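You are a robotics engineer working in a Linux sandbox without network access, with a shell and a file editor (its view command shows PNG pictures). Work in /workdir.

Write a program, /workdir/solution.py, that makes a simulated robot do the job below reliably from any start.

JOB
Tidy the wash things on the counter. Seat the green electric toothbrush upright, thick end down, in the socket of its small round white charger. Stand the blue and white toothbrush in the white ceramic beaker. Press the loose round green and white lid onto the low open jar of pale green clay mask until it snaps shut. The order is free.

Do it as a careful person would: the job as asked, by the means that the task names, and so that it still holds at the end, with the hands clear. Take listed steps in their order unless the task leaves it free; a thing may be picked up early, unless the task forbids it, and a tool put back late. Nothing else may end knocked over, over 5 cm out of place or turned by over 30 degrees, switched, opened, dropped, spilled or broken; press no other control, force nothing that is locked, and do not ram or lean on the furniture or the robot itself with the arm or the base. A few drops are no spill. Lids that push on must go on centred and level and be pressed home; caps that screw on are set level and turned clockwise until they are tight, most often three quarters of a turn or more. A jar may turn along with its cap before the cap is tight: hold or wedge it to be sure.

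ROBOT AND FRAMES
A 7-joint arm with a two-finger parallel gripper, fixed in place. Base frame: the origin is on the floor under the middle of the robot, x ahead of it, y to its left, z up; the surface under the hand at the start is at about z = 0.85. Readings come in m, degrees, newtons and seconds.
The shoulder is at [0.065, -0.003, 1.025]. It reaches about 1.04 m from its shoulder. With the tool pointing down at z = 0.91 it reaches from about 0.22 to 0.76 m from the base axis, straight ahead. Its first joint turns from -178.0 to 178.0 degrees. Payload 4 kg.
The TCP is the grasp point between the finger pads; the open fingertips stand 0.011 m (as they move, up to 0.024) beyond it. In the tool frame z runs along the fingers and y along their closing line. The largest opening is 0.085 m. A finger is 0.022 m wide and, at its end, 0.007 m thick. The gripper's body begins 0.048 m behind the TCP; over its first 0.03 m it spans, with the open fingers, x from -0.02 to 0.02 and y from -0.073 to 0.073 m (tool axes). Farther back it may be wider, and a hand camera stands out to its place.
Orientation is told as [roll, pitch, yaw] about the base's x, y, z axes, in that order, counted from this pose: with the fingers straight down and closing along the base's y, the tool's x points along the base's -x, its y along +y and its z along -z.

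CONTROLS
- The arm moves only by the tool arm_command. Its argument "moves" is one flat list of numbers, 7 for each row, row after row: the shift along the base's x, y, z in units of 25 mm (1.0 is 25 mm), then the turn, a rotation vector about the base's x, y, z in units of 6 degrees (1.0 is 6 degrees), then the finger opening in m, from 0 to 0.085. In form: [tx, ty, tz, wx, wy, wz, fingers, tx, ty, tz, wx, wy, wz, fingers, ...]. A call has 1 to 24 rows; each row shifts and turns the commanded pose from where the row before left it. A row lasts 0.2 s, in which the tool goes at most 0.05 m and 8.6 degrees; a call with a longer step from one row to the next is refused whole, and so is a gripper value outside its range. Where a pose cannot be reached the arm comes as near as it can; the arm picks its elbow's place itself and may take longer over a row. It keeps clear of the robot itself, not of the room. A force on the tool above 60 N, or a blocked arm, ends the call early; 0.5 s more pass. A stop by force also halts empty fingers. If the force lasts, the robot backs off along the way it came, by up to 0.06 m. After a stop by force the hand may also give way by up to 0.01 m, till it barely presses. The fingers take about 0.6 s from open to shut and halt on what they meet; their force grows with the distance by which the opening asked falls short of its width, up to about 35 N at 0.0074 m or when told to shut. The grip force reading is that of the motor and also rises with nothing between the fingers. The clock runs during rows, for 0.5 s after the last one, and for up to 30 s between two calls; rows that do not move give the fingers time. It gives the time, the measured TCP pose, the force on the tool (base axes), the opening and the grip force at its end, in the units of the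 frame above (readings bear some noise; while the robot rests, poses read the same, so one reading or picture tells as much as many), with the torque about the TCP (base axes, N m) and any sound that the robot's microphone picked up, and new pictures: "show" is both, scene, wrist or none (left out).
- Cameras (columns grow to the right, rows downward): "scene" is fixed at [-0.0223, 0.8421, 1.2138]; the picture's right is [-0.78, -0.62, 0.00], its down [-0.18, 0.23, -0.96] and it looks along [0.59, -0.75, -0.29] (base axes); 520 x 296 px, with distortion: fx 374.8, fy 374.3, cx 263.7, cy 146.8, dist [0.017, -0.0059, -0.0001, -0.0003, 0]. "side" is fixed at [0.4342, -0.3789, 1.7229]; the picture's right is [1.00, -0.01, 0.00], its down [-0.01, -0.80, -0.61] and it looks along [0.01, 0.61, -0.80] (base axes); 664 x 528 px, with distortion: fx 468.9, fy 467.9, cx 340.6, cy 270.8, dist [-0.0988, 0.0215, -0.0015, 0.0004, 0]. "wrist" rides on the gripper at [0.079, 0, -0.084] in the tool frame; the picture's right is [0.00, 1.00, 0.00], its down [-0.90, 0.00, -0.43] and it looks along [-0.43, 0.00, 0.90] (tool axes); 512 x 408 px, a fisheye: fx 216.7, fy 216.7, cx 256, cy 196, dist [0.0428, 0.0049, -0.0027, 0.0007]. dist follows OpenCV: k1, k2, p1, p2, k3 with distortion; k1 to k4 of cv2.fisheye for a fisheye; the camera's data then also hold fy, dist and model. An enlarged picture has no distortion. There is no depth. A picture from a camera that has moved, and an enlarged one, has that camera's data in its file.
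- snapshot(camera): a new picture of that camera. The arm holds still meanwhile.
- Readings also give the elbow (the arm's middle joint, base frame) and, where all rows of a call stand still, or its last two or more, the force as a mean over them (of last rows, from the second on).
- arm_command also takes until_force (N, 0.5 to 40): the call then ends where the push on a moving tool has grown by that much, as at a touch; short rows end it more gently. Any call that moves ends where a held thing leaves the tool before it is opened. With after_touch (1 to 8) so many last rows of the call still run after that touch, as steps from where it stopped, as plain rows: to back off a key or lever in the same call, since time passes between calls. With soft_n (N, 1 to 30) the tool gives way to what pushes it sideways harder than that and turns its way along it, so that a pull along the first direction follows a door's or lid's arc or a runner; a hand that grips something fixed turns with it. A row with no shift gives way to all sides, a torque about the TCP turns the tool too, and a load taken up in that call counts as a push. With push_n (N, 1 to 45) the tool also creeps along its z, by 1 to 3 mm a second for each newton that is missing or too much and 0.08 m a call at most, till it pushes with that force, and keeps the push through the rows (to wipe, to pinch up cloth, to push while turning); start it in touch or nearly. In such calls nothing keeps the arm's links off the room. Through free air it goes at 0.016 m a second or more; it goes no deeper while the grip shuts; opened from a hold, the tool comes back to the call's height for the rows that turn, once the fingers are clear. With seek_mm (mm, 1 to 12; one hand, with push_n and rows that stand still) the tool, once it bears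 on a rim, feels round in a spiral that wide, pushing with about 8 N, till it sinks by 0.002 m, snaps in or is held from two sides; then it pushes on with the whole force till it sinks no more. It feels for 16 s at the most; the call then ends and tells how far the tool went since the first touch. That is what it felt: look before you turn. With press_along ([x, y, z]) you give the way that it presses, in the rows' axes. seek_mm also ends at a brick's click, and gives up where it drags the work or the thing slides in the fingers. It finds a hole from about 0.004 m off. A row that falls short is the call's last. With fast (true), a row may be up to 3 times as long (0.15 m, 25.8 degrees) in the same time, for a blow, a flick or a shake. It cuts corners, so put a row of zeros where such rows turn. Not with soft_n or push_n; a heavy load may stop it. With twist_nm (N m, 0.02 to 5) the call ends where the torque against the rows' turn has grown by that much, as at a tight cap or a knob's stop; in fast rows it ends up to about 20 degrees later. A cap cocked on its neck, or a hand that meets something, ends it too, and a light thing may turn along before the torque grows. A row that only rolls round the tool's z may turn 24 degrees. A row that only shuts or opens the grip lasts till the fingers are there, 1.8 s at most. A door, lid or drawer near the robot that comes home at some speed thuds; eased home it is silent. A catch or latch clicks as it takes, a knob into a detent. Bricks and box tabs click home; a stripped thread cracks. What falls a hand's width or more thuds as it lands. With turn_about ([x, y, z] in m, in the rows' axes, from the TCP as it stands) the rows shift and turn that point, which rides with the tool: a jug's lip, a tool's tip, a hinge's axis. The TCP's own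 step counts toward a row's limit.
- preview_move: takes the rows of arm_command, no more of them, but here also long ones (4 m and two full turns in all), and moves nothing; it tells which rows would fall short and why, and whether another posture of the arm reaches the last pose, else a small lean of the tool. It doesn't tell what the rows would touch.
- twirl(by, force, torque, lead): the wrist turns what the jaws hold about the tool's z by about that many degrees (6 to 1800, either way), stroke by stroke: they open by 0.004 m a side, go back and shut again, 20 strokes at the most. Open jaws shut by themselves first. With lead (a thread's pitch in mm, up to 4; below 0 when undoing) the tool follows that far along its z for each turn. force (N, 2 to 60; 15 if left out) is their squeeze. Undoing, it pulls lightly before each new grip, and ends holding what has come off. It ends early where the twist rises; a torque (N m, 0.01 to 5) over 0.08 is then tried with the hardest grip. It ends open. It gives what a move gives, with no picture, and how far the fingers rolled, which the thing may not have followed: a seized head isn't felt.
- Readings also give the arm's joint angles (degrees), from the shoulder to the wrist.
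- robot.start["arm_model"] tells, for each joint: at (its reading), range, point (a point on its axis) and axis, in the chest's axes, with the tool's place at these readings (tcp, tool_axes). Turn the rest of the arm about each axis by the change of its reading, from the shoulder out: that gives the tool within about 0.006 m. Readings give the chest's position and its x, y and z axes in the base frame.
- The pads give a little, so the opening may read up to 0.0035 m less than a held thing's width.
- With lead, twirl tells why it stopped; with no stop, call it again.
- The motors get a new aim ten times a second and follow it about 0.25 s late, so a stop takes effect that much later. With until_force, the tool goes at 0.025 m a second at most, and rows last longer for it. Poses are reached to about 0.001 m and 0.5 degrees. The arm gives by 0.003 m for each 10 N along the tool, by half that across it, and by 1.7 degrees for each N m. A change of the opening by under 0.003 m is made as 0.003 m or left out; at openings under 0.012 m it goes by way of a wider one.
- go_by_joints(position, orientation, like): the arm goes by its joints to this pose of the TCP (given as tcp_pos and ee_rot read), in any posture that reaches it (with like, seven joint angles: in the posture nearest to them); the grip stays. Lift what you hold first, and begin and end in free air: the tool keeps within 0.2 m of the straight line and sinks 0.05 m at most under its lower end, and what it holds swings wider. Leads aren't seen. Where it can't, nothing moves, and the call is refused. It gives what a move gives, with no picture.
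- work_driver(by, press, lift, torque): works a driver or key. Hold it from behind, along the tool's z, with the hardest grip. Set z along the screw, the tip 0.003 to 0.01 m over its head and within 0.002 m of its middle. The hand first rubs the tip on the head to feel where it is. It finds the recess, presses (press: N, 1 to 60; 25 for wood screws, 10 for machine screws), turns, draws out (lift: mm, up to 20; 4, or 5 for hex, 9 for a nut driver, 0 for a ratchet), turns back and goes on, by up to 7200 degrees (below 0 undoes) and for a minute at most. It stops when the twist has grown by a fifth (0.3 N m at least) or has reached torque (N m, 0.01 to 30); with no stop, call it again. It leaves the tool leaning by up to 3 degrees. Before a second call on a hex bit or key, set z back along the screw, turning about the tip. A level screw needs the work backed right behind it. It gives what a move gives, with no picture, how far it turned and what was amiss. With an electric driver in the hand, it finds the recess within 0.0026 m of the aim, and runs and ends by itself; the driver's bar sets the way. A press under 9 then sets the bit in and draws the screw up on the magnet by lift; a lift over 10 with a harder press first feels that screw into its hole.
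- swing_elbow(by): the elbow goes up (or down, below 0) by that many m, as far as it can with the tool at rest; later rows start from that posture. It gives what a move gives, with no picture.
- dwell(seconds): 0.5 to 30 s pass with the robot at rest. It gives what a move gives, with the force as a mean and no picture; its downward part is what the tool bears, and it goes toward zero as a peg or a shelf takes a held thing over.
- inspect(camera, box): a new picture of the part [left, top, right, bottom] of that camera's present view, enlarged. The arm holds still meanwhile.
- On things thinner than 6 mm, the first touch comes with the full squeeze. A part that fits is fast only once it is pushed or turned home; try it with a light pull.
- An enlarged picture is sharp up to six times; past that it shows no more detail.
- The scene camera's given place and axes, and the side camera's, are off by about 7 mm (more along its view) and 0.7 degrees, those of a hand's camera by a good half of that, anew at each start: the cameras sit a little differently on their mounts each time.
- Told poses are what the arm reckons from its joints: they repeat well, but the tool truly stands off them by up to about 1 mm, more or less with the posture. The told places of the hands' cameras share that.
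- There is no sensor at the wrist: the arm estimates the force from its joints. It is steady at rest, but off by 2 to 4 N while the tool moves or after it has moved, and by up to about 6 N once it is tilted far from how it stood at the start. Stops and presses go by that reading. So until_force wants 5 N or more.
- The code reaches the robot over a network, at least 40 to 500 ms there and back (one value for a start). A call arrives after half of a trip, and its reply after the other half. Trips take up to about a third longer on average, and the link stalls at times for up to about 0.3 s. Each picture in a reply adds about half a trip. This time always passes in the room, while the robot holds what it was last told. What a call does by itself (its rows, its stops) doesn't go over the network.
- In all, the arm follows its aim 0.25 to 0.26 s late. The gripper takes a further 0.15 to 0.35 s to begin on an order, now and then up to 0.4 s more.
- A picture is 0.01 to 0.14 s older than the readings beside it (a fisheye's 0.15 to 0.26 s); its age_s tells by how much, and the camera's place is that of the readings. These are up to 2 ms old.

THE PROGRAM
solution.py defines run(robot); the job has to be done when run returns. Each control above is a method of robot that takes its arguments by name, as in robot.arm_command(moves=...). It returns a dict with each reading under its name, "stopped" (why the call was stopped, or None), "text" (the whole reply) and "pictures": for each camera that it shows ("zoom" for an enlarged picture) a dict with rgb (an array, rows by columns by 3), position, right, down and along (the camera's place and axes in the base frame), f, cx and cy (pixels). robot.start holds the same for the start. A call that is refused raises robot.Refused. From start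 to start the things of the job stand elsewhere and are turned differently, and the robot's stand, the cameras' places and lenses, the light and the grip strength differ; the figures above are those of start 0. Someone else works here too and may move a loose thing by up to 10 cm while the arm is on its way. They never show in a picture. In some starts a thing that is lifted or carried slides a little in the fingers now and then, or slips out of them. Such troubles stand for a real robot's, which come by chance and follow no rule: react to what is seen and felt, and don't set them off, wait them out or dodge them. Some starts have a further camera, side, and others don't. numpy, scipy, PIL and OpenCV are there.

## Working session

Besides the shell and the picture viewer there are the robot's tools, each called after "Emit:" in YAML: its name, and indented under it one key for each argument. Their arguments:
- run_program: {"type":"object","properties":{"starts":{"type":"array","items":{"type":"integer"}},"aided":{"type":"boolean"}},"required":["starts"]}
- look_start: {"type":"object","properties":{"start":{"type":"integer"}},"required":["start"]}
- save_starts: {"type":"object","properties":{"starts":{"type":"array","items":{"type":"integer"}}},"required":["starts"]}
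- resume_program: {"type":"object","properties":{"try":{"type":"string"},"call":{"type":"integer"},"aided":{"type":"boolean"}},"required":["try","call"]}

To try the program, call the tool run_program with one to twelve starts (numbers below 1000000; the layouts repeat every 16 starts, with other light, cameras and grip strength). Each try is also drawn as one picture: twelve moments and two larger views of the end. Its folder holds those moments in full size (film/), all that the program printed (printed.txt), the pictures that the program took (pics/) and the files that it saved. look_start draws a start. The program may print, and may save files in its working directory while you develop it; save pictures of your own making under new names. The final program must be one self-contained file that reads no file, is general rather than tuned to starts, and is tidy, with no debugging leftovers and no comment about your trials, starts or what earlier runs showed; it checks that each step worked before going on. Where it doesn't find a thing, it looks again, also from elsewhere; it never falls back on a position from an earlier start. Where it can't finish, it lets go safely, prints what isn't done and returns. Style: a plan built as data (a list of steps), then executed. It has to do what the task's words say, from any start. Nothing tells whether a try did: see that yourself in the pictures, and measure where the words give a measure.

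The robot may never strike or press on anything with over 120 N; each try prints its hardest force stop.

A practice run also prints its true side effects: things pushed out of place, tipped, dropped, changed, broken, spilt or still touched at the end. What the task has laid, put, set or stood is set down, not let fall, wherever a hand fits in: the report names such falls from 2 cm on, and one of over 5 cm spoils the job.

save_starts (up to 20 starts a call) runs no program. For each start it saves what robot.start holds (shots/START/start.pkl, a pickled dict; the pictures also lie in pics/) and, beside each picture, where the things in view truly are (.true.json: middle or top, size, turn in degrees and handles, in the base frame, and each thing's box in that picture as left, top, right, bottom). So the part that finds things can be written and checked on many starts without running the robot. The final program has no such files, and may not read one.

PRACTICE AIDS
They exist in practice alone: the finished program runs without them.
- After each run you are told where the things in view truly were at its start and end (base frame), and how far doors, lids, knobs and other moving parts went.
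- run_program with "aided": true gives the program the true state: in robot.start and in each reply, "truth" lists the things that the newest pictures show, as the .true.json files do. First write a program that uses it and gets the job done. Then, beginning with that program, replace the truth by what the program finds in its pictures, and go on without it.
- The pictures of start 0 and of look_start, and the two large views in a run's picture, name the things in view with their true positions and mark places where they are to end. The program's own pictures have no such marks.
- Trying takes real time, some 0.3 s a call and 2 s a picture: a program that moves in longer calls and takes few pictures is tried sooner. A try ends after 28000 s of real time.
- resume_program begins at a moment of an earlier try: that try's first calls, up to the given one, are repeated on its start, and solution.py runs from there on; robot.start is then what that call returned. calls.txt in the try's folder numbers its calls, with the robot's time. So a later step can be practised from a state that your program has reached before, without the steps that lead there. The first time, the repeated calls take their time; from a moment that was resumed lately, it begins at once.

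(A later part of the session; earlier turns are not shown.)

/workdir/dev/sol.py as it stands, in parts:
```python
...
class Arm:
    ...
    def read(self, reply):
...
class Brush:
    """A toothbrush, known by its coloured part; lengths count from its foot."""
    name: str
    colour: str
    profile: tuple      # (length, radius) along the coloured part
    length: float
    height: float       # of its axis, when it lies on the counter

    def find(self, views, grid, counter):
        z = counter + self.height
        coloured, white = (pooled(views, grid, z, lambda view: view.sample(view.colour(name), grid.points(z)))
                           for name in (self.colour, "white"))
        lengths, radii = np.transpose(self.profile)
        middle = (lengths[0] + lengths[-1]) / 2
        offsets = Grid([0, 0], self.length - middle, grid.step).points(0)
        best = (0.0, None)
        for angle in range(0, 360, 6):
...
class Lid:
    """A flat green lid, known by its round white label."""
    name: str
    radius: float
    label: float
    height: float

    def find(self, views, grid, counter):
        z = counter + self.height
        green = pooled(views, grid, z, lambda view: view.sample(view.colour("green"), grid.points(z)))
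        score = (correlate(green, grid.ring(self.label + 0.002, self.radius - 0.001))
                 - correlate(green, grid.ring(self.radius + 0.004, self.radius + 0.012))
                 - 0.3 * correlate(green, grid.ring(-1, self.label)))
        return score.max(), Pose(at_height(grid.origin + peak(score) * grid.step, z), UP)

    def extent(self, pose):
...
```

```bash
cd /workdir/dev && cat src/f_job.py src/g_steps.py wrap.py
```

```text
# ------------------------------------------------------------------------------------- seeing and moving

# Viewpoints: depth behind the counter's edge, way to the left along it, height over it, gaze to the left, lean.
TOURS = ([(0.10, -0.10, 0.27, 75, 15), (0.16, 0.00, 0.27, 10, 25), (0.34, -0.05, 0.29, 5, 35),
          (0.34, -0.30, 0.29, 10, 35), (0.14, -0.50, 0.25, -60, 20), (0.14, -0.40, 0.25, 60, 10),
          (0.14, -0.20, 0.25, -90, 15)],
         [(0.22, -0.15, 0.31, -40, 20), (0.20, -0.42, 0.31, -110, 10), (0.28, -0.45, 0.31, -10, 30),
          (0.42, -0.18, 0.32, -10, 35), (0.36, 0.10, 0.32, 10, 30), (0.18, 0.15, 0.31, 60, 15)])
LIKENESS = 0.45         # the least score at which a thing counts as seen
ELBOW_ROOM = 0.025      # clearance beyond which more is no better


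class Job:
    """The arm, and what is known of the counter and of the thing in the hand."""

    def __init__(self, robot):
        self.robot, self.arm = robot, Arm(robot)
        self.mount, self.counter = None, COUNTER_Z
        self.clutter = None
        self.poses = {}             # where things were last seen
        self.settled = set()        # things whose chore is done
        self.held = None            # the thing in the hand,
        self.in_hand = None         # its pose in the tool frame,
        self.taken_from = None      # and where it lay
        pictures = robot.start["pictures"]
        views = {camera: View(pictures[camera]) for camera in ("wrist", "scene")}
        views["wrist"].hide(self.fingers())
        self.inward, self.edge = find_counter(views.values(), self.counter)

    def fingers(self):
        return self.arm.place + box_points(gripper_boxes(self.arm.width), 0.005) @ self.arm.axes.T

    def on_counter(self, depth, left, height):
        return (heading(self.inward) * (self.edge + depth) + heading(self.inward + 90) * left
                + UP * (self.counter + height))

    def develop(self, picture, wide=None):
        view = View(picture)
        if self.mount is not None:
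            view.remount(self.mount)
        view.hide(self.fingers())
        view.balance(wide)
        return view

    def photo(self):
        return self.develop(self.robot.snapshot(camera="wrist")["pictures"]["wrist"])

    def close_up(self, wide, points):
        """An enlarged picture of the part of the wide view that holds the points."""
        size = np.array(wide.clear.shape[::-1])
        pixels = wide.pixels(points)
        low = np.clip(pixels.min(axis=0), [56, 0], size - [96, 40])
        high = np.clip(pixels.max(axis=0), low + 40, size - [56, 0])
        reply = self.robot.inspect(camera="wrist", box=[int(value) for value in (*low, *high)])
        return self.develop(reply["pictures"]["zoom"], wide)

    def survey(self, tour):
        """Look over the counter, and note the things and the clutter on it."""
        views = []
        for depth, left, height, gaze, lean in tour:
            pose = self.on_counter(depth, left, height), tool_axes(self.inward + gaze + 180, lean)
            try:
                if self.clutter:
                    self.travel([[pose]])
                elif views:
                    self.arm.follow(self.arm.arc(*pose))
                else:
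                    self.arm.unfold(*pose)
            except Setback as setback:
                print(f"Looking from short of a viewpoint: {setback}")
            self.arm.rest()
            views.append(self.photo())
        middle = self.on_counter(0.33, np.mean([viewpoint[1] for viewpoint in tour]), 0)
        if self.mount is None:
            self.mount, self.counter = calibrate(views, Grid(middle, 0.5, 0.0015))
            self.inward, self.edge = find_counter(views, self.counter)
        grid = Grid(middle, 0.65, 0.0025)
        for thing in THINGS:
            if thing not in self.settled:
                score, pose = thing.find(views, grid, self.counter)
                note("survey", thing.name, round(float(score), 2), pose)  # DEV
                self.poses.pop(thing, None)
                if score > LIKENESS:
                    self.poses[thing] = pose
        inside = grid.points(0) @ heading(self.inward) > self.edge + 0.06
        self.clutter = Clutter(views, grid, self.counter, inside, self.poses)

    def sight(self, thing):
        """Measure the thing anew from here; return how far it is from where it was last seen."""
        last = self.poses.pop(thing)
        wide = self.photo()
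        score, rough = thing.find([wide], Grid(thing.extent(last).mean(axis=0), 0.22, 0.002), self.counter)
        note("sight", thing.name, round(float(score), 2), rough)  # DEV
        if score < LIKENESS:
            raise Setback(f"the {thing.name} is not where it was")
        shift = np.abs(thing.extent(rough) - thing.extent(last)).max()
        pose = rough if shift > 0.02 else thing.measure(self.close_up(wide, thing.extent(rough)), rough)
        note("measured", thing.name, pose)  # DEV
        if pose is None:
            raise Setback(f"the {thing.name} cannot be made out from close by")
        self.poses[thing] = pose
        return shift

    def check_hold(self):
        """Measure how the held thing sits in the fingers."""
        thing, tool = self.held, (self.arm.place, self.arm.axes)
        if self.arm.width < 0.0015:
            raise Setback(f"the {thing.name} has slipped out")
        last, pads = self.in_hand, UP * (fingertip(self.arm.width) - 0.008)

        def bounds(pose):
            """The pads keep it square between them; it can only slide or pivot."""
            now = pose.into(*tool)
            strayed = np.cross(pads - now.place, now.axis) - np.cross(pads - last.place, last.axis)
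            return np.r_[now.axis[1] / 0.03, strayed / thing.play, (now.axis - last.axis) / 0.5]

        guess = last.out_of(*tool)
        pose = thing.fit(self.close_up(self.photo(), thing.extent(guess)), guess, bounds)
        if pose is None:
            raise Setback(f"the {thing.name} does not sit right in the fingers")
        self.in_hand = pose.into(*tool)
        note("held", thing.name, self.in_hand, "middle", pose.at(getattr(thing, "length", -0.0095) / 2), pose.axis)  # DEV

    def room(self, poses, opening=None, but=()):
        """The least clearance of the hand, and of what it holds, over these tool poses."""
        points = box_points(gripper_boxes(opening or self.arm.width) + WRIST_BOXES, 0.012)
        if self.held:
            points = np.r_[points, self.held.body(self.in_hand)]
        things = {thing: pose for thing, pose in self.poses.items() if thing not in but}
        return min(self.clutter.room(place + points @ axes.T, things) for place, axes in poses)

    def travel(self, approaches):
        """Go to the first pose of the first approach (a list of tool poses) that the arm gets through."""
        arm, shares = self.arm, np.linspace(0, 1, 19)[1:]
        for approach in approaches:
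            enough = 0.8 * min(self.room([(arm.place, arm.axes), approach[0]]), 0.035)
            paths = [arm.arc(*approach[0], arch) for arch in (0.0, 0.03, 0.06, 0.10, 0.15)]
            path = max(paths, key=lambda path: min(self.room(map(path, shares)), enough))
            if arm.would_pass([*map(path, shares), *approach[1:]]):
                note("travel arch", paths.index(path), "room", self.room(map(path, shares)), enough)  # DEV
                arm.follow(path)
                return approach
        raise Setback("the arm finds no way there")

    def ranked(self, options, opening=None, but=()):
        """The approaches within reach, best first by clearance; an option is (approach, its drawback in metres)."""
        rated = [(min(self.room(approach, opening, but), ELBOW_ROOM) - drawback, approach)
                 for approach, drawback in options if all(self.arm.can_reach(*pose) for pose in approach)]
        note("ranked", np.sort([r for r, _ in rated])[::-1][:6])  # DEV
        return [approach for _, approach in sorted(rated, key=lambda entry: -entry[0])]

    def above(self, place, axes, height):
        """The tool pose so much higher, drawn in toward the base as far as the arm's reach needs."""
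        inward = -heading(bearing(place - self.arm.shoulder))
        places = [place + UP * height + inward * pull for pull in np.arange(0, 0.1, 0.005)]
        return next((higher for higher in places if self.arm.can_reach(higher, axes)), places[0]), axes

    def holding_at(self, pose, axes=None):
        """The tool pose, turned least from these axes, that gives the held thing this pose."""
        axes = self.arm.axes if axes is None else axes
        axes = turn(turn_onto(axes @ self.in_hand.axis, pose.axis)) @ axes
        return pose.place - axes @ self.in_hand.place, axes

    def held_pose(self):
        return self.in_hand.out_of(self.arm.place, self.arm.axes)

    def let_go(self, gap):
        self.poses[self.held] = self.held_pose()
        self.held = None
        self.arm.grip(min(self.arm.width + gap, WIDE))

    def recover(self):
        """Get the hand clear and empty; what it still holds is laid back on the counter."""
        arm = self.arm
        arm.rest()
        if self.held and arm.width < 0.0015:
            self.held = None
        rise = np.clip(self.counter + (0.25 if self.held else 0.17) - arm.place[2], 0, 0.12)
        arm.line(*self.above(arm.place, arm.axes, rise))
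        if self.held:
            lay, axes = self.taken_from
            place, axes = self.holding_at(lay, axes)
            self.travel([[self.above(place, axes, 0.10)]])
            arm.line(place + UP * 0.03, axes)
            arm.feel(-UP * 0.03, 6)
            self.let_go(0.02)
            arm.line(*self.above(arm.place, arm.axes, 0.12))
        arm.grip(WIDE)


# --------------------------------------------------------------------------------------------- the steps

SOCKET_DEPTH, BEAKER_DEPTH = 0.027, 0.098
LID_SHUT_HEIGHT = 0.053


@dataclass(frozen=True)
class BrushGrip:
    """The hand leans over the brush's head, so that it still points downward once the brush is upright."""
    lengths: tuple      # where the pads may close, best first
    leans: tuple        # best first
    width: float
    opening: float
    gap: float          # between fingertips and counter

    def choices(self):
        return [((length, lean), 0.004 * self.lengths.index(length) + 0.002 * self.leans.index(lean))
                for length in self.lengths for lean in self.leans]

    def tool_pose(self, job, pose, choice):
        length, lean = choice
        height = job.counter + self.gap + fingertip_depth(self.width, lean)
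        place = at_height(pose.at(length + 0.014 * np.sin(np.radians(lean))), height)
        return place, tool_axes(bearing(pose.axis), lean)


@dataclass(frozen=True)
class LidGrip:
    """The pads close on the lid's rim; the hand leans outward only where the arm would not reach otherwise."""
    width: float
    opening: float
    gap: float

    def choices(self):
        return ([((yaw, 0), abs(yaw - 180) * 2e-5) for yaw in range(30, 331, 15)]
                + [((yaw, lean), 0.0008 * lean) for yaw in range(135, 226, 15) for lean in (10, 20, 30)])

    def tool_pose(self, job, pose, choice):
        yaw, lean = choice
        axes = tool_axes(bearing(pose.place) + yaw, lean)
        place = at_height(pose.place - 0.008 * axes[:, 2], job.counter + self.gap + fingertip_depth(self.width, lean))
        return place, axes


GRIPS = {ELECTRIC: BrushGrip(lengths=(0.115, 0.100), leans=(45, 38, 30, 22), width=0.027, opening=0.050, gap=0.002),
         MANUAL: BrushGrip(lengths=(0.128, 0.115), leans=(25, 20, 15, 8), width=0.006, opening=0.030, gap=0.001),
         LID: LidGrip(width=0.072, opening=WIDE, gap=0.0015)}


def locate(job, *things):
    """Survey the counter, again and from elsewhere if need be, till all these things are known."""
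    for tour in TOURS:
        if any(thing not in job.poses for thing in things):
            job.survey(tour)
    for thing in things:
        if thing not in job.poses:
            raise Setback(f"the {thing.name} is nowhere to be seen")


def pick_up(job, thing):
    arm, grip = job.arm, GRIPS[thing]
    options, choices = [], {}
    for choice, drawback in grip.choices():
        pose = grip.tool_pose(job, job.poses[thing], choice)
        approach = [job.above(*pose, 0.10), job.above(*pose, 0.035), pose]
        options.append((approach, drawback))
        choices[id(approach)] = choice
    choice = choices[id(job.travel(job.ranked(options, grip.opening, but=[thing])))]
    note("choice", choice)  # DEV
    arm.opening = grip.opening
    for height in (0.035, 0.02):
        if job.sight(thing) > 0.02:
            raise Setback(f"the {thing.name} lies elsewhere now")
        place, axes = grip.tool_pose(job, job.poses[thing], choice)
        arm.line(*job.above(place, axes, height))
    if arm.feel(place - arm.place, 6):
        if arm.place[2] > place[2] + 0.003:
            raise Setback(f"the fingers met something on their way round the {thing.name}")
        arm.line(arm.place + UP * 0.001)
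    arm.grip(0.0)
    if abs(arm.width - grip.width) > 0.0045:
        arm.grip(grip.opening)
        raise Setback(f"the fingers did not close on the {thing.name}")
    lay = job.poses.pop(thing)
    job.held, job.in_hand, job.taken_from = thing, lay.into(arm.place, arm.axes), (lay, arm.axes)
    note("grasped", job.in_hand)  # DEV
    arm.line(*job.above(arm.place, arm.axes, 0.07), speed=0.1)
    job.check_hold()


def bring_over(job, cup, options):
    """Carry the held thing to a lookout by the cup, following the cup if it turns out to stand elsewhere."""
    for _ in range(4):
        approach = job.travel(job.ranked(options(job.poses[cup].place), but=[cup]))
        if job.sight(cup) < 0.02:
            return approach
    raise Setback(f"the {cup.name} does not stay in one place")


def upright_axes(job, yaw, lean):
    """The axis of the held brush, leaning away from the hand, and the tool's axes that go with it."""
    axis = turn(heading(yaw + 90) * lean) @ UP
    return axis, job.holding_at(Pose(np.zeros(3), axis), tool_axes(yaw, -45))[1]


def reach_drawback(job, yaw, pose):
    """Reaching in squarely from the counter's front, with little rolling of the wrist, is best."""
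    return 6e-5 * abs(wrap(yaw - job.inward)) + 1e-5 * abs(job.arm.posture(*pose)[2] - job.arm.roll)


def reach_yaws(place):
    """Straight outward the wrist is at its end stop, so the hand comes in from one side or the other."""
    return [bearing(place) + side * angle for side in (1, -1) for angle in (20, 30, 40, 50, 60)]


def carry_to_charger(job):
    def options(rim):
        for yaw in reach_yaws(rim):
            axis, axes = upright_axes(job, yaw, 0)
            approach = [job.holding_at(Pose(rim + UP * height, axis), axes) for height in (0.085, -SOCKET_DEPTH)]
            yield approach, reach_drawback(job, yaw, approach[0])

    bring_over(job, CHARGER, options)


def seat_in_charger(job):
    arm = job.arm
    for nudge in (0.0, 0.0, 0.003, -0.003):
        for height in (0.035, 0.008):
            job.check_hold()
            aim = job.poses[CHARGER].place + nudge * heading(bearing(arm.axes[:, 2]))
            arm.line(*job.holding_at(Pose(aim + UP * height, UP)), speed=0.08)
            if height > 0.02 and job.sight(CHARGER) > 0.02:
                carry_to_charger(job)
        arm.feel(-UP * (0.008 + SOCKET_DEPTH + 0.012), 7)
        note("seated at", job.held_pose())  # DEV
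        if job.held_pose().place[2] < aim[2] - SOCKET_DEPTH + 0.008:
            job.let_go(0.025)
            return
        arm.line(arm.place + UP * (aim[2] + 0.03 - job.held_pose().place[2]), speed=0.08)
    raise Setback("the electric toothbrush does not go into the socket")


BRUSH_LEAN = 20


def beaker_path(job, rim, yaw):
    """Tool poses that bring the brush's foot over the beaker, half way down, and on to the near side of its floor."""
    axis, axes = upright_axes(job, yaw, BRUSH_LEAN)
    half_way = rim - UP * BEAKER_DEPTH / 2
    feet = (rim + UP * 0.025, half_way, half_way - axis / axis[2] * (BEAKER_DEPTH / 2 - 0.003))
    return [job.holding_at(Pose(foot, axis), axes) for foot in feet]


def carry_to_beaker(job):
    def options(rim):
        for yaw in reach_yaws(rim):
            path = beaker_path(job, rim, yaw)
            lookout = path[0][0] - 0.06 * heading(yaw) + UP * 0.01, path[0][1]
            yield [lookout, *path], reach_drawback(job, yaw, lookout)

    bring_over(job, BEAKER, options)


def stand_in_beaker(job):
    arm = job.arm
    job.check_hold()
    over, half_way, down = beaker_path(job, job.poses[BEAKER].place, bearing(arm.axes[:, 2]))
    arm.line(*over, speed=0.08)
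    if arm.feel(half_way[0] - arm.place, 6):
        raise Setback("the toothbrush met something on its way into the beaker")
    arm.feel(down[0] - arm.place, 6)
    if arm.place[2] > down[0][2] + 0.02:
        raise Setback("the toothbrush does not reach the beaker's floor")
    job.let_go(0.025)


def draw_back(job):
    """Take the open fingers off a standing brush, along their own length."""
    arm = job.arm
    arm.line(arm.place - 0.07 * arm.axes[:, 2], speed=0.08)
    arm.opening = WIDE
    arm.line(arm.place - 0.03 * arm.axes[:, 2] + UP * 0.06)


def check_charger(job):
    rim = job.poses[CHARGER].place
    seated = Pose(rim - UP * SOCKET_DEPTH, UP)
    view = job.close_up(job.photo(), ELECTRIC.extent(seated))
    pose = ELECTRIC.fit(view, seated, lambda pose: (pose.place - seated.place)[:2] / 0.002)
    note("standing", pose)  # DEV
    if pose is None or np.linalg.norm(pose.place - seated.place) > 0.012 or angle_between(pose.axis, UP) > 15:
        del job.poses[ELECTRIC]
        raise Setback("the electric toothbrush is not seen upright in the charger")
    job.settled |= {ELECTRIC, CHARGER}


def check_beaker(job):
    rim = job.poses[BEAKER].place
    grid = Grid(rim, BEAKER.inner, 0.001)
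    view = job.photo()
    blue = view.sample(view.colour("blue"), grid.points(rim[2])) > 0.5
    area = blue[np.linalg.norm(grid.xy - rim[:2], axis=2) < BEAKER.inner].sum() * grid.step ** 2
    note("blue area mm2", area * 1e6)  # DEV
    if area < 0.008 ** 2:
        del job.poses[MANUAL]
        raise Setback("the toothbrush is not seen in the beaker")
    job.settled |= {MANUAL, BEAKER}


def carry_to_jar(job):
    def options(rim):
        for yaw in range(30, 331, 15):
            on_top = job.holding_at(Pose(rim + UP * LID.height, UP), tool_axes(bearing(rim) + yaw, 0))
            place, axes = on_top
            lookout = job.above(place - 0.05 * heading(bearing(axes[:, 0])), axes, 0.04)
            yield [lookout, job.above(place, axes, 0.01), on_top], 3e-5 * abs(yaw - 180 - job.arm.roll)

    bring_over(job, JAR, options)


def set_lid_on(job):
    arm = job.arm
    rim = job.poses[JAR].place
    for height in (0.015, 0.005):
        job.check_hold()
        arm.line(*job.holding_at(Pose(rim + UP * (LID.height + height), UP)), speed=0.08)
    if not arm.feel(-UP * 0.018, 6, step=0.0015):
        raise Setback("the lid did not meet the jar")
    note("lid on at", job.held_pose())  # DEV
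    job.let_go(0.02)
    arm.line(*job.above(arm.place, arm.axes, 0.035), speed=0.08)


def lid_on_jar(job):
    """The lid's pose as it lies on the jar."""
    guess = job.poses.pop(LID)
    pose = LID.fit(job.close_up(job.photo(), LID.extent(guess)), guess, lambda pose: pose.axis[:2] / 0.3)
    note("lid on jar", pose, job.poses[JAR].place)  # DEV
    if pose is None or pose.place[2] < job.counter + JAR.height:
        raise Setback("the lid is not seen on the jar")
    job.poses[LID] = pose
    return pose


def press_lid(job):
    arm = job.arm
    top = lid_on_jar(job).place
    arm.grip(0.0)
    arm.line(top + UP * 0.004 - fingertip(0) * arm.axes[:, 2], speed=0.08)
    arm.feel(-UP * 0.012, 6, step=0.0015)
    for force in (20, 32, 45):
        arm.rest(8, push_n=force)
        if any("snap" in sound for sound in arm.sounds):
            break
    arm.line(arm.place + UP * 0.02, speed=0.08)


def check_lid(job):
    job.arm.opening = WIDE
    job.arm.line(*job.above(job.arm.place, job.arm.axes, 0.02))
    lid_on_jar(job)
    job.settled |= {LID, JAR}


# ---------------------------------------------------------------------------------------------- the plan

PLAN = [
    ("press the lid onto the jar", [
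        (locate, LID, JAR), (pick_up, LID), (carry_to_jar,), (set_lid_on,), (press_lid,), (check_lid,)]),
    ("seat the electric toothbrush in its charger", [
        (locate, ELECTRIC, CHARGER), (pick_up, ELECTRIC), (carry_to_charger,), (seat_in_charger,), (draw_back,),
        (check_charger,)]),
    ("stand the toothbrush in the beaker", [
        (locate, MANUAL, BEAKER), (pick_up, MANUAL), (carry_to_beaker,), (stand_in_beaker,), (draw_back,),
        (check_beaker,)]),
]
ATTEMPTS = 3


def do_chore(job, chore, steps):
    for _ in range(ATTEMPTS):
        try:
            for step, *arguments in steps:
                note("STEP", step.__name__)  # DEV
                step(job, *arguments)
            return True
        except Setback as setback:
            print(f"Could not {chore} yet: {setback}.")
            note("SETBACK", setback)  # DEV
            job.recover()
    return False


def run(robot):
    job = Job(robot)
    undone = [chore for chore, steps in PLAN if not do_chore(job, chore, steps)]
    print("Not done: " + "; ".join(undone) if undone else "All done.")


import pickle as _pickle, time as _time, builtins as _builtins, traceback as _traceback
_LOG = []
_TRACE = open('trace.txt', 'w')
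_NAMES = ('electric toothbrush', 'toothbrush', 'toothbrush charger', 'clay mask jar', 'toothbrush beaker', 'charging cup', 'brush mug', 'lid')
def note(*a):
    with np.printoptions(precision=4, suppress=True, linewidth=200):
        _builtins.print('#', *a, file=_TRACE, flush=True)
    _LOG.append(('note', a, None))
class _Spy:
    def __init__(self, robot):
        self._r = robot; self.start = robot.start; self.Refused = robot.Refused; self.seen = {}
        _LOG.append(('start', {}, dict(robot.start)))
    def __getattr__(self, name):
        def call(**kw):
            try:
                r = getattr(self._r, name)(**kw)
            except self.Refused as e:
                note('REFUSED', name, e); raise
            _LOG.append((name, kw, dict(r)))
            opts = {k: v for k, v in kw.items() if k != 'moves' and name != 'go_by_joints'}
            text = ' '.join(l for l in r['text'].split('\n') if not l.startswith(('chest', 'elbow', 'joints allow', 'torque', 'mean force')))
            for a, b in (('tcp_pos: ', ''), ('ee_rot: ', ''), ('grip_width:', 'w'), ('grip_force:', 'g'), ('joint angles:', 'q'), ('force:', 'F'), (', ', ' ')): text = text.replace(a, b)
            _builtins.print(len(_LOG) - 1, name[:4], len(kw.get('moves', [])) // 7, opts or '', text[:420], file=_TRACE, flush=True)
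            for t in r.get('truth') or []:
                if t['name'] in _NAMES and (t['name'] != 'lid' or t['size'][0] > 0.05):
                    now = (t.get('centre', t.get('top')), t.get('yaw'), t.get('tilt'))
                    if self.seen.get(t['name']) != now:
                        self.seen[t['name']] = now
                        _builtins.print('   TRUE', t['name'], *now, file=_TRACE, flush=True)
            r = dict(r); r.pop('truth', None)
            return r
        return call
_run = run
def run(robot):
    try:
        _run(_Spy(robot))
    finally:
        _pickle.dump([e for e in _LOG if e[0] != 'note' or True], open('calls.pkl', 'wb'))
```

```bash
cd /workdir/dev && python3 - <<'E'
import re
p='src/e_things.py'; s=open(p).read()
s=s.replace("""    height: float       # of its axis, when it lies on the counter
""","""    height: float       # of its axis, when it lies on the counter
    play = 0.003        # how far its axis may stray between the pads
""")
s=s.replace("""    label: float
    height: float
""","""    label: float
    height: float
    play = 0.010
""")
open(p,'w').write(s)
E
cat > build.sh <<'E'
#!/bin/bash
cd /workdir; cat dev/src/*.py > dev/sol.py
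if [ "$1" = final ]; then grep -v '# DEV$' dev/sol.py > solution.py; elif [ -n "$1" ]; then cat dev/sol.py "$@" > solution.py; fi
E
./build.sh dev/wrap.py; python3 -c "import ast;ast.parse(open('/workdir/solution.py').read())"; ls /workdir/runs
```

```text
002_start0
003_start13
004_start20
004_start21
004_start23
004_start27
```

Emit:
run_program:
  starts: [0]
  aided: true

```text
start 0: the program crashed; ended at 238 s after 126 calls; force stops 0; side effects: none; picture: runs/005_start0/film.png
truly, at the start (base frame, m): electric toothbrush middle [0.303, 0.274, 0.864], turned -138.0 degrees; charging cup top [0.669, 0.54, 0.863], turned 132.0 degrees; toothbrush middle [0.434, 0.176, 0.858], turned 42.0 degrees; brush mug top [0.651, 0.403, 0.857], turned 89.0 degrees; clay mask jar middle [0.596, -0.112, 0.875], turned -136.0 degrees; hair dryer middle [0.419, 0.547, 0.888], turned 132.0 degrees; tumbler middle [0.497, 0.387, 0.903], turned 132.0 degrees; hair dryer switch middle [0.462, 0.513, 0.904], slid to 0.0 (shut 0.0, open 0.016); tumbler middle [0.541, 0.292, 0.903], turned 132.0 degrees; coaster middle [0.497, 0.387, 0.852], turned 132.0 degrees; coaster middle [0.541, 0.292, 0.852], turned 132.0 degrees
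truly, at the end (base frame, m): electric toothbrush middle [0.369, 0.353, 0.864], turned -144.0 degrees; charging cup top [0.669, 0.54, 0.863], turned 132.0 degrees; toothbrush middle [0.434, 0.176, 0.858], turned 42.0 degrees; brush mug top [0.651, 0.403, 0.857], turned 89.0 degrees; clay mask jar middle [0.596, -0.112, 0.875], turned -136.0 degrees; tumbler middle [0.541, 0.292, 0.903], turned 132.0 degrees; coaster middle [0.541, 0.292, 0.852], turned 132.0 degrees; toothbrush key middle [0.378, 0.35, 0.877], slid to -0.0 (shut 0.0, open 0.002); tumbler middle [0.497, 0.387, 0.903], turned 132.0 degrees; coaster middle [0.497, 0.387, 0.852], turned 132.0 degrees; toothbrush beaker middle [0.651, 0.403, 0.903], turned 89.0 degrees; guest tray middle [0.718, 0.182, 0.861], turned 132.0 degrees; lid middle [0.767, 0.173, 0.938], turned -44.0 degrees; hair dryer middle [0.419, 0.547, 0.888], turned 132.0 degrees; small conditioner bottle middle [0.767, 0.173, 0.899], turned -44.0 degrees; hair dryer switch middle [0.462, 0.513, 0.904], slid to 0.0 (shut 0.0, open 0.016)
truly, parts that move: hair dryer switch slides from 0 (shut) to 16 (open) mm: 0 at the start, 0 to 0 on the way, 0 at the end; toothbrush key slides from 0 (shut) to 2 (open) mm: -0 at the start, -0 to -0 on the way, -0 at the end; top right drawer slides from 0 (shut) to 420 (open) mm: 0 at the start, 0 to 0 on the way, 0 at the end; top left drawer slides from 0 (shut) to 420 (open) mm: 0 at the start, 0 to 0 on the way, 0 at the end
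Could not press the lid onto the jar yet: the lid lies elsewhere now.
Could not press the lid onto the jar yet: the arm did not get where it was sent.
Could not press the lid onto the jar yet: the lid is not where it was.
Could not seat the electric toothbrush in its charger yet: the electric toothbrush lies elsewhere now.
Could not seat the electric toothbrush in its charger yet: the electric toothbrush lies elsewhere now.
Could not seat the electric toothbrush in its charger yet: the electric toothbrush lies elsewhere now.
Could not stand the toothbrush in the beaker yet: the blue and white toothbrush lies elsewhere now.
Could not stand the toothbrush in the beaker yet: the blue and white toothbrush lies elsewhere now.
Could not stand the toothbrush in the beaker yet: the blue and white toothbrush lies elsewhere now.
Not done: press the lid onto the jar; seat the electric toothbrush in its charger; stand the toothbrush in the beaker
Traceback (most recent call last):
  File "solution.py", line 1281, in run
    _pickle.dump([e for e in _LOG if e[0] != 'note' or True], open('calls.pkl', 'wb'))
    ~~~~~~~~~~~~^^^^^^^^^^^^^^^^^^^^^^^^^^^^^^^^^^^^^^^^^^^^^^^^^^^^^^^^^^^^^^^^^^^^^^
_pickle.PicklingError: Can't pickle <class '<run_path>.Pose'>: import of module '<run_path>' failed
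```

```bash
cd /workdir/runs/005_start0 && cut -c1-260 trace.txt | head -120
```

```text
# STEP locate
2 go_b 0  t: 2.9 [0.3431 0.1917 1.1198] [0.0 15.2 -61.2] F [-0.6 1.7 0.4] w 0.0852 g 0.0 q [27.1 4.0 7.4 90.7 -15.5 87.8 100.0]
   TRUE electric toothbrush [0.303, 0.274, 0.864] -138.0 90
   TRUE charging cup [0.669, 0.54, 0.863] 132.0 None
   TRUE toothbrush [0.434, 0.176, 0.858] 42.0 0
   TRUE brush mug [0.651, 0.403, 0.857] 89.0 None
   TRUE clay mask jar [0.596, -0.112, 0.875] -136.0 0
   TRUE toothbrush beaker [0.651, 0.403, 0.903] 89.0 0
3 arm_ 1  t: 4.0 [0.3429 0.1921 1.1197] [0.0 15.1 -61.1] F [-0.6 1.6 0.5] w 0.0852 g 0.1 q [27.2 4.1 7.3 90.7 -15.4 87.8 100.0]
4 snap 0 {'camera': 'wrist'} taken
5 arm_ 12  t: 8.1 [0.3161 0.3058 1.1199] [0.1 24.9 -125.9] F [1.1 -1.7 -0.5] w 0.0852 g 0.2 q [37.3 -5.6 -9.3 103.3 -4.6 57.6 8.9]
6 arm_ 1  t: 9.2 [0.3162 0.3057 1.12] [0.1 24.9 -125.9] F [1.2 -1.6 -0.6] w 0.0852 g 0.0 q [37.3 -5.6 -9.3 103.3 -4.7 57.6 9.0]
7 snap 0 {'camera': 'wrist'} taken
8 arm_ 8  t: 12.5 [0.4817 0.3945 1.1394] [-0.1 34.9 -131.2] F [0.6 -0.7 -0.7] w 0.0852 g 0.0 q [34.6 12.7 -7.3 85.2 -3.9 47.6 9.4]
   TRUE toothbrush charger [0.669, 0.54, 0.87] 132.0 0
9 arm_ 1  t: 13.6 [0.4813 0.3945 1.1397] [-0.1 35.0 -131.1] F [0.8 -0.8 -0.7] w 0.0852 g 0.1 q [34.6 12.6 -7.3 85.3 -3.8 47.6 9.3]
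10 snap 0 {'camera': 'wrist'} taken
11 arm_ 10  t: 17.4 [0.6541 0.2145 1.1398] [0.2 35.1 -126.0] F [0.9 2.2 -2.1] w 0.0852 g 0.1 q [2.8 25.8 -9.1 66.7 -22.0 63.0 49.6]
12 arm_ 1  t: 18.5 [0.6538 0.2149 1.14] [0.2 35.1 -125.9] F [1.0 2.4 -1.8] w 0.0852 g 0.1 q [2.9 25.7 -9.1 66.7 -21.9 63.0 49.5]
13 snap 0 {'camera': 'wrist'} taken
14 arm_ 13  t: 22.7 [0.6497 -0.0678 1.0999] [-0.2 19.8 164.0] F [1.0 -0.1 -0.3] w 0.0852 g 0.1 q [4.9 24.9 16.3 68.5 -5.0 67.8 -6.0]
   TRUE lid [0.699, -0.142, 0.855] 132.0 0
15 arm_ 1  t: 23.9 [0.6498 -0.0678 1.1] [-0.2 19.8 164.1] F [1.2 0.1 -0.3] w 0.0852 g 0.2 q [4.9 24.9 16.3 68.5 -5.0 67.8 -6.0]
16 snap 0 {'camera': 'wrist'} taken
17 arm_ 20  t: 29.5 [0.5801 0.0037 1.1001] [-0.2 10.1 -76.1] F [1.7 0.6 0.3] w 0.0852 g 0.0 q [-11.5 32.8 -13.2 53.4 -2.7 97.1 103.9]
18 arm_ 1  t: 30.7 [0.5801 0.0037 1.1] [-0.2 10.1 -76.1] F [1.8 0.7 0.4] w 0.0852 g 0.1 q [-11.5 32.8 -13.2 53.4 -2.7 97.1 103.8]
19 snap 0 {'camera': 'wrist'} taken
20 arm_ 14  t: 35.2 [0.5189 0.0844 1.1005] [2.3 3.3 -151.2] F [0.6 0.0 -1.5] w 0.0852 g 0.0 q [13.0 18.2 2.9 74.5 0.2 83.4 18.5]
21 arm_ 14  t: 39.0 [0.4416 0.1476 1.0991] [-0.2 14.8 134.2] F [0.9 0.8 -0.6] w 0.0852 g 0.1 q [38.7 9.7 8.4 87.8 13.2 79.0 -78.3]
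22 arm_ 1  t: 40.1 [0.4417 0.1476 1.099] [-0.2 14.8 134.2] F [1.0 0.7 -0.8] w 0.0852 g 0.0 q [38.7 9.8 8.4 87.8 13.1 79.0 -78.3]
23 snap 0 {'camera': 'wrist'} taken
# calib 3233 [-0.2875  7.2343 -2.0983  0.3659  0.0382 -0.1365  0.5544] rms mm 0.9795221982255047
# calib 3425 [-0.2881  7.2996 -1.9823  0.3772  0.0388 -0.133   0.3717] rms mm 0.42345218653931094
# survey electric toothbrush 0.87 Pose(place=array([0.3785, 0.188 , 0.8644]), axis=array([-0.6691,  0.7431,  0.    ]))
# survey blue and white toothbrush 0.88 Pose(place=array([0.3639, 0.1125, 0.8554]), axis=array([0.7431, 0.6691, 0.    ]))
# survey charger 0.9 Pose(place=array([0.6685, 0.5382, 0.8904]), axis=array([0., 0., 1.]))
# survey beaker 0.95 Pose(place=array([0.6497, 0.402 , 0.9554]), axis=array([0., 0., 1.]))
# survey jar 0.5 Pose(place=array([ 0.595 , -0.113 ,  0.8994]), axis=array([0., 0., 1.]))
# survey lid 0.82 Pose(place=array([ 0.698 , -0.1416,  0.8599]), axis=array([0., 0., 1.]))
# STEP pick_up
# ranked [0.025  0.0247 0.0247 0.0244 0.0244 0.0241]
34 prev 20  every row is in reach
# travel arch 0 room 0.07937556268921522 0.028000000000000004
36 arm_ 14  t: 58.1 [0.6977 -0.1417 0.9682] [0.1 0.1 168.6] F [-0.2 0.7 -1.2] w 0.0852 g 0.0 q [-11.3 53.4 4.5 36.1 -3.6 90.4 2.6]
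# choice (180, 0)
38 snap 0 {'camera': 'wrist'} taken
# sight lid 0.8 Pose(place=array([ 0.6999, -0.1426,  0.8599]), axis=array([0., 0., 1.]))
40 insp 0 {'camera': 'wrist', 'box': [205, 123, 308, 220]} 4.72 times; it has an f cx and cy of its own
# fit [-0.5494 -0.8203  0.0024 -0.0005  0.0017] inliers 0.83 median mm 0.03
# measured lid Pose(place=array([ 0.6994, -0.1435,  0.8599]), axis=array([-0., -0.,  1.]))
43 arm_ 6  t: 61.7 [0.6994 -0.1428 0.9014] [0.1 0.1 168.6] F [1.3 0.3 -0.1] w 0.0852 g 0.1 q [-11.2 55.0 4.3 45.0 -3.5 79.9 2.9]
44 snap 0 {'camera': 'wrist'} taken
# sight lid 0.88 Pose(place=array([ 0.6999, -0.1433,  0.8599]), axis=array([0., 0., 1.]))
# measured lid Pose(place=array([ 0.6999, -0.1433,  0.8599]), axis=array([0., 0., 1.]))
# SETBACK the lid lies elsewhere now
48 arm_ 1  t: 63.5 [0.6995 -0.1429 0.9018] [0.1 0.1 168.6] F [1.3 0.3 -0.1] w 0.0852 g 0.1 q [-11.2 55.0 4.3 45.0 -3.5 79.9 2.9]
49 arm_ 7  t: 66.0 [0.6992 -0.1434 1.0211] [-0.2 0.1 168.1] F [1.0 0.6 -0.5] w 0.0852 g 0.0 q [-12.1 55.7 4.5 21.6 -4.1 102.7 1.8]
50 arm_ 2  t: 67.3 [0.6993 -0.1433 1.0208] [-0.2 0.1 168.1] F [0.9 0.8 -0.2] w 0.0852 g 0.0 q [-12.0 55.8 4.5 21.5 -4.1 102.7 1.8]
# STEP locate
# STEP pick_up
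# ranked [0.025  0.0247 0.0247 0.0244 0.0244 0.0241]
54 prev 20  every row is in reach
# travel arch 0 room 0.09159008092467194 0.028000000000000004
56 arm_ 5  t: 70.7 [0.7 -0.1436 0.9674] [-0.2 -0.1 168.6] F [1.3 0.2 0.9] w 0.0852 g 0.1 q [-11.7 54.3 4.3 34.4 -3.7 91.4 2.7]
# choice (180, 0)
58 snap 0 {'camera': 'wrist'} taken
# sight lid 0.81 Pose(place=array([ 0.6999, -0.1428,  0.8599]), axis=array([0., 0., 1.]))
60 insp 0 {'camera': 'wrist', 'box': [205, 126, 307, 222]} 4.79 times; it has an f cx and cy of its own
# fit [-0.6624 -0.7301  0.0116 -0.0009 -0.005 ] inliers 0.69 median mm 0.05
# measured lid Pose(place=array([ 0.6992, -0.1436,  0.8599]), axis=array([ 0.0001, -0.    ,  1.    ]))
63 arm_ 6  t: 74.3 [0.6993 -0.1431 0.9025] [0.5 -0.1 168.6] F [-0.1 -0.5 -0.5] w 0.0852 g 0.0 q [-11.0 55.2 4.4 44.5 -3.2 80.5 2.7]
64 snap 0 {'camera': 'wrist'} taken
# sight lid 0.87 Pose(place=array([ 0.6998, -0.1435,  0.8599]), axis=array([0., 0., 1.]))
66 insp 0 {'camera': 'wrist', 'box': [184, 137, 327, 263]} 3.37 times; it has an f cx and cy of its own
# fit [-0.2198 -0.1335 -0.0757  0.0099  0.0566] inliers 1.0 median mm 0.14
# measured lid Pose(place=array([ 0.6996, -0.1436,  0.8598]), axis=array([-0.0011,  0.0002,  1.    ]))
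69 arm_ 4  t: 77.5 [0.7001 -0.1439 0.8876] [-0.3 -0.1 168.0] F [-0.1 -0.6 1.0] w 0.0852 g 0.0 q [-11.5 55.9 4.1 45.8 -3.8 78.6 2.6]
70 arm_ 7 {'until_force': 6} t: 79.9 [0.6989 -0.1434 0.8668] [-0.3 -0.2 168.0] F [2.5 -0.2 1.1] w 0.0852 g 0.1 q [-11.4 56.6 4.1 48.1 -3.8 75.6 2.7]
71 arm_ 2  t: 82.1 [0.699 -0.1435 0.8673] [-0.2 -0.1 168.0] F [2.7 -0.3 1.3] w 0.0712 g 34.5 q [-11.4 56.6 4.1 48.1 -3.8 75.5 2.7]
   TRUE lid [0.699, -0.143, 0.855] 132.0 0
# grasped Pose(place=array([0.0006, 0.    , 0.0075]), axis=array([-0.0029, -0.0034, -1.    ]))
73 arm_ 7  t: 84.5 [0.699 -0.1438 0.9374] [-0.2 -0.1 168.0] F [1.0 0.1 -0.6] w 0.0712 g 35.5 q [-11.6 54.2 4.2 40.0 -3.7 85.9 2.4]
   TRUE lid [0.699, -0.143, 0.925] 132.0 0
74 snap 0 {'camera': 'wrist'} taken
75 insp 0 {'camera': 'wrist', 'box': [166, 150, 347, 298]} 2.50 times; it has an f cx and cy of its own
# fit [-0.6493 -0.088  -1.2532 -0.0879  0.0493] inliers 1.0 median mm 0.02
# held lid Pose(place=array([-0.    ,  0.0002,  0.0088]), axis=array([-0.0016, -0.0019, -1.    ])) middle [ 0.6989 -0.144   0.9239] [-0.0001 -0.0016  1.    ]
# STEP carry_to_jar
# ranked [0.0249 0.0246 0.0245 0.0242 0.024  0.0237]
80 prev 20  every row is in reach
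# travel arch 1 room 0.03704898936265507 0.028000000000000004
82 arm_ 8  t: 89.7 [0.5457 -0.1033 0.9574] [-0.3 0.4 169.3] F [3.3 0.0 0.0] w 0.0712 g 35.5 q [-10.3 29.3 3.2 84.1 -2.0 66.3 3.2]
   TRUE lid [0.546, -0.103, 0.945] 133.0 0
83 snap 0 {'camera': 'wrist'} taken
# sight jar 0.72 Pose(place=array([ 0.5957, -0.1132,  0.8994]), axis=array([0., 0., 1.]))
85 insp 0 {'camera': 'wrist', 'box': [195, 68, 321, 192]} 3.54 times; it has an f cx and cy of its own
# rim jar 0.94
# measured jar Pose(place=array([ 0.5956, -0.1131,  0.8994]), axis=array([0., 0., 1.]))
# STEP set_lid_on
89 snap 0 {'camera': 'wrist'} taken
90 insp 0 {'camera': 'wrist', 'box': [167, 151, 346, 297]} 2.53 times; it has an f cx and cy of its own
# fit [ 0.1113 -0.4764  0.1769  0.0889  0.0001] inliers 1.0 median mm 0.02
# held lid Pose(place=array([0.0002, 0.0007, 0.0086]), axis=array([-0.0019, -0.0037, -1.    ])) middle [ 0.5459 -0.104   0.9441] [-0.009   0.0001  1.    ]
93 arm_ 7  t: 94.8 [0.5964 -0.1127 0.9325] [-0.1 -0.2 169.4] F [1.4 0.4 1.4] w 0.0712 g 34.9 q [-10.2 37.6 3.4 74.1 -2.3 68.6 3.1]
   TRUE lid [0.596, -0.112, 0.92] 133.0 0
94 snap 0 {'camera': 'wrist'} taken
   TRUE lid [0.596, -0.112, 0.919] 133.0 0
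95 insp 0 {'camera': 'wrist', 'box': [167, 150, 347, 298]} 2.51 times; it has an f cx and cy of its own
# fit [-0.0985 -0.179  -0.2589 -0.0208  0.1577] inliers 0.72 median mm 0.06
# held lid Pose(place=array([0.0001, 0.0009, 0.0088]), axis=array([-0.0049, -0.0027, -1.    ])) middle [ 0.5963 -0.1136  0.9189] [-0.0012  0.0012  1.    ]
98 arm_ 4  t: 98.0 [0.595 -0.1122 0.9221] [-0.2 -0.5 169.3] F [2.1 0.4 0.9] w 0.0712 g 34.8 q [-10.3 38.1 3.3 75.1 -2.4 67.3 3.2]
   TRUE lid [0.595, -0.112, 0.91] 133.0 0
99 arm_ 12 {'until_force': 6} t: 101.3 [0.5959 -0.1126 0.9117] [-0.2 -0.4 169.3] F [1.0 -0.7 0.5] w 0.0712 g 34.8 q [-10.3 38.8 3.3 75.9 -2.5 65.8 3.2] stopped in row 12: the force on the tool changed by as much as was asked; the commanded pose now lies on the
   TRUE lid [0.596, -0.112, 0.9] 133.0 0
# lid on at Pose(place=array([ 0.5958, -0.1134,  0.9029]), axis=array([ 0.0019, -0.0012,  1.    ]))
101 arm_ 2  t: 103.1 [0.596 -0.1126 0.9117] [-0.2 -0.4 169.3] F [1.2 -1.0 -0.2] w 0.0852 g 0.0 q [-10.3 38.8 3.3 75.9 -2.5 65.8 3.2]
   TRUE lid [0.596, -0.112, 0.899] 133.0 0
102 arm_ 6  t: 105.2 [0.5954 -0.1122 0.9468] [-0.2 -0.4 169.3] F [0.7 0.5 -1.9] w 0.0852 g 0.0 q [-10.2 36.8 3.4 72.7 -2.3 70.9 3.0]
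# STEP press_lid
104 snap 0 {'camera': 'wrist'} taken
```

```bash
cd /workdir/runs/005_start0 && cut -c1-330 trace.txt | sed -n 121,185p
```

```text
105 insp 0 {'camera': 'wrist', 'box': [187, 135, 330, 262]} 3.37 times; it has an f cx and cy of its own
# fit [-0.1272  0.4437  0.7935 -0.0809  0.0051] inliers 0.91 median mm 0.02
# lid on jar Pose(place=array([ 0.5957, -0.113 ,  0.9037]), axis=array([ 0.0018, -0.0028,  1.    ])) [ 0.5956 -0.1131  0.8994]
108 arm_ 2  t: 108.7 [0.5953 -0.1122 0.9466] [-0.2 -0.4 169.3] F [0.8 0.6 -1.9] w 0.0 g 27.9 q [-10.2 36.8 3.4 72.7 -2.3 70.9 3.0]
109 arm_ 4  t: 110.5 [0.5954 -0.1135 0.9317] [-0.2 -0.4 169.3] F [0.6 0.7 1.2] w 0.0 g 27.8 q [-10.4 37.7 3.3 74.1 -2.4 68.7 3.2]
110 arm_ 8 {'until_force': 6} t: 112.7 [0.5964 -0.1136 0.9287] [-0.2 -0.4 169.3] F [0.9 1.1 0.9] w 0.0 g 25.1 q [-10.4 37.9 3.3 74.2 -2.4 68.3 3.2] stopped in row 6: the force on the tool changed by as much as was asked; the commanded pose now lies on the row's line as far along as the tool got
111 arm_ 8 {'push_n': 20} t: 115.2 [0.5963 -0.1136 0.9281] [-0.1 0.1 169.3] F [-2.9 2.1 21.3] w 0.0 g 24.6 q [-10.3 37.7 3.3 74.8 -2.4 67.5 3.2]
   TRUE lid [0.597, -0.112, 0.899] 133.0 0
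112 arm_ 8 {'push_n': 32} t: 117.7 [0.596 -0.1137 0.9269] [-0.2 0.3 169.3] F [-6.1 2.8 31.6] w 0.0 g 24.5 q [-10.3 37.7 3.3 75.1 -2.4 67.1 3.2] heard: snap
   TRUE lid [0.596, -0.112, 0.898] 133.0 0
113 arm_ 5  t: 119.7 [0.5958 -0.1133 0.9274] [0.0 -0.3 169.3] F [1.9 0.1 2.7] w 0.0 g 24.5 q [-10.2 37.9 3.4 74.5 -2.3 67.9 3.1]
# SETBACK the arm did not get where it was sent
115 arm_ 1  t: 120.8 [0.5958 -0.1133 0.9273] [0.0 -0.3 169.3] F [2.0 0.1 2.8] w 0.0 g 25.0 q [-10.2 37.9 3.4 74.5 -2.3 67.9 3.1]
116 arm_ 7  t: 123.2 [0.5954 -0.1129 1.0203] [-0.1 -0.4 169.3] F [0.6 -0.9 -1.3] w 0.0 g 28.4 q [-10.2 34.4 3.6 63.4 -2.2 82.7 2.8]
117 arm_ 2  t: 125.3 [0.5954 -0.1128 1.0199] [-0.1 -0.4 169.3] F [0.4 -0.8 -1.3] w 0.0852 g 0.1 q [-10.2 34.4 3.6 63.4 -2.2 82.7 2.8]
# STEP locate
# STEP pick_up
# ranked [ 0.     -0.0003 -0.0003 -0.0006 -0.0006 -0.0009]
121 prev 20  every row is in reach
# travel arch 0 room 0.05327346880485708 0.028000000000000004
123 arm_ 5  t: 128.6 [0.5957 -0.1134 0.9668] [0.2 -0.2 169.3] F [-0.2 -1.2 1.7] w 0.0852 g 0.1 q [-10.0 35.9 3.6 70.6 -2.0 73.7 2.8]
# choice (180, 0)
125 snap 0 {'camera': 'wrist'} taken
# sight lid 0.12 Pose(place=array([ 0.5701, -0.1054,  0.8599]), axis=array([0., 0., 1.]))
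# SETBACK the lid is not where it was
128 arm_ 1  t: 130.4 [0.5955 -0.1134 0.9669] [0.2 -0.2 169.3] F [-0.2 -0.9 1.5] w 0.0852 g 0.0 q [-10.0 35.9 3.6 70.6 -2.0 73.7 2.8]
129 arm_ 5  t: 132.4 [0.5959 -0.1136 1.0207] [0.2 -0.2 169.3] F [-1.0 1.3 -0.9] w 0.0852 g 0.0 q [-10.1 34.2 3.8 63.5 -1.9 82.5 2.7]
130 arm_ 2  t: 133.7 [0.5958 -0.1136 1.0204] [0.2 -0.2 169.3] F [-0.7 1.2 -0.8] w 0.0852 g 0.1 q [-10.1 34.3 3.8 63.5 -1.9 82.5 2.7]
# STEP locate
# STEP pick_up
# ranked [0.025 0.023 0.021 0.021 0.019 0.019]
134 prev 20  every row is in reach
# travel arch 0 room 0.04104005816569638 0.028000000000000004
136 arm_ 17  t: 139.0 [0.2946 0.2814 0.9767] [0.0 45.2 132.3] F [1.1 1.1 -0.2] w 0.0852 g 0.0 q [86.7 29.5 11.6 99.5 31.4 80.8 -136.4]
# choice (0.115, 45)
138 snap 0 {'camera': 'wrist'} taken
# sight electric toothbrush 0.65 Pose(place=array([0.3812, 0.1852, 0.8644]), axis=array([-0.6691,  0.7431,  0.    ]))
140 insp 0 {'camera': 'wrist', 'box': [237, 139, 277, 301]} 2.99 times; it has an f cx and cy of its own
# fit [-1.8396  2.806   0.0162  0.3693 -0.0045] inliers 1.0 median mm 0.06
# measured electric toothbrush Pose(place=array([0.379 , 0.1877, 0.8644]), axis=array([-0.6636,  0.7481, -0.0001]))
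143 arm_ 6  t: 143.1 [0.2966 0.2809 0.9117] [0.0 44.9 131.6] F [0.0 1.3 1.5] w 0.0504 g 0.0 q [86.0 35.8 11.6 103.1 31.1 72.1 -141.3] heard: click
   TRUE electric toothbrush [0.369, 0.353, 0.864] -144.0 90
144 snap 0 {'camera': 'wrist'} taken
# sight electric toothbrush 0.47 Pose(place=array([0.3708, 0.3512, 0.8644]), axis=array([ 0.5878, -0.809 ,  0.    ]))
# measured electric toothbrush Pose(place=array([0.3708, 0.3512, 0.8644]), axis=array([ 0.5878, -0.809 ,  0.    ]))
# SETBACK the electric toothbrush lies elsewhere now
148 arm_ 1  t: 145.3 [0.2966 0.2809 0.9118] [0.0 44.9 131.6] F [-0.1 1.6 1.3] w 0.0504 g 0.1 q [86.0 35.8 11.6 103.1 31.1 72.1 -141.3]
149 arm_ 7  t: 147.7 [0.2963 0.2808 1.0207] [0.0 44.9 131.6] F [-1.4 0.6 -1.3] w 0.0504 g 0.1 q [86.5 26.1 12.0 95.5 31.2 87.0 -132.5]
150 arm_ 2  t: 149.6 [0.2963 0.2808 1.0204] [0.0 44.9 131.7] F [-1.6 0.6 -1.1] w 0.0852 g 0.1 q [86.5 26.1 12.0 95.5 31.2 87.0 -132.5]
# STEP locate
# STEP pick_up
# ranked [ 0.    -0.002 -0.004 -0.004 -0.006 -0.006]
154 prev 20  every row is in reach
# travel arch 0 room 0.008922692303987198 0.008714261442844507
156 arm_ 16  t: 154.7 [0.3697 0.2735 0.9985] [0.1 2.8 -141.3] F [-0.6 0.5 0.7] w 0.0852 g 0.0 q [34.3 15.4 -9.1 97.9 3.1 64.1 -5.7]
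157 arm_ 16  t: 158.9 [0.444 0.2503 0.9767] [-0.2 45.0 -53.9] F [1.5 1.3 -1.1] w 0.0852 g 0.0 q [-14.2 43.3 -39.7 84.1 -17.4 74.8 112.7]
# choice (0.115, 45)
159 snap 0 {'camera': 'wrist'} taken
# sight electric toothbrush 0.91 Pose(place=array([0.4354, 0.2615, 0.8644]), axis=array([-0.5878,  0.809 ,  0.    ]))
# measured electric toothbrush Pose(place=array([0.4354, 0.2615, 0.8644]), axis=array([-0.5878,  0.809 ,  0.    ]))
# SETBACK the electric toothbrush lies elsewhere now
163 arm_ 1  t: 161.8 [0.444 0.2502 0.9769] [-0.2 44.9 -53.9] F [1.7 1.3 -0.9] w 0.0504 g 0.0 q [-14.2 43.2 -39.7 84.1 -17.4 74.8 112.6]
164 arm_ 5  t: 163.7 [0.4435 0.2505 1.0201] [-0.2 44.9 -53.9] F [1.2 1.0 -3.1] w 0.0504 g 0.1 q [-14.5 40.2 -40.8 80.6 -18.4 80.2 109.8]
165 arm_ 2  t: 165.7 [0.4435 0.2505 1.0199] [-0.2 44.9 -53.9] F [1.3 0.8 -2.9] w 0.0852 g 0.1 q [-14.5 40.3 -40.8 80.6 -18.4 80.2 109.8]
# STEP locate
```

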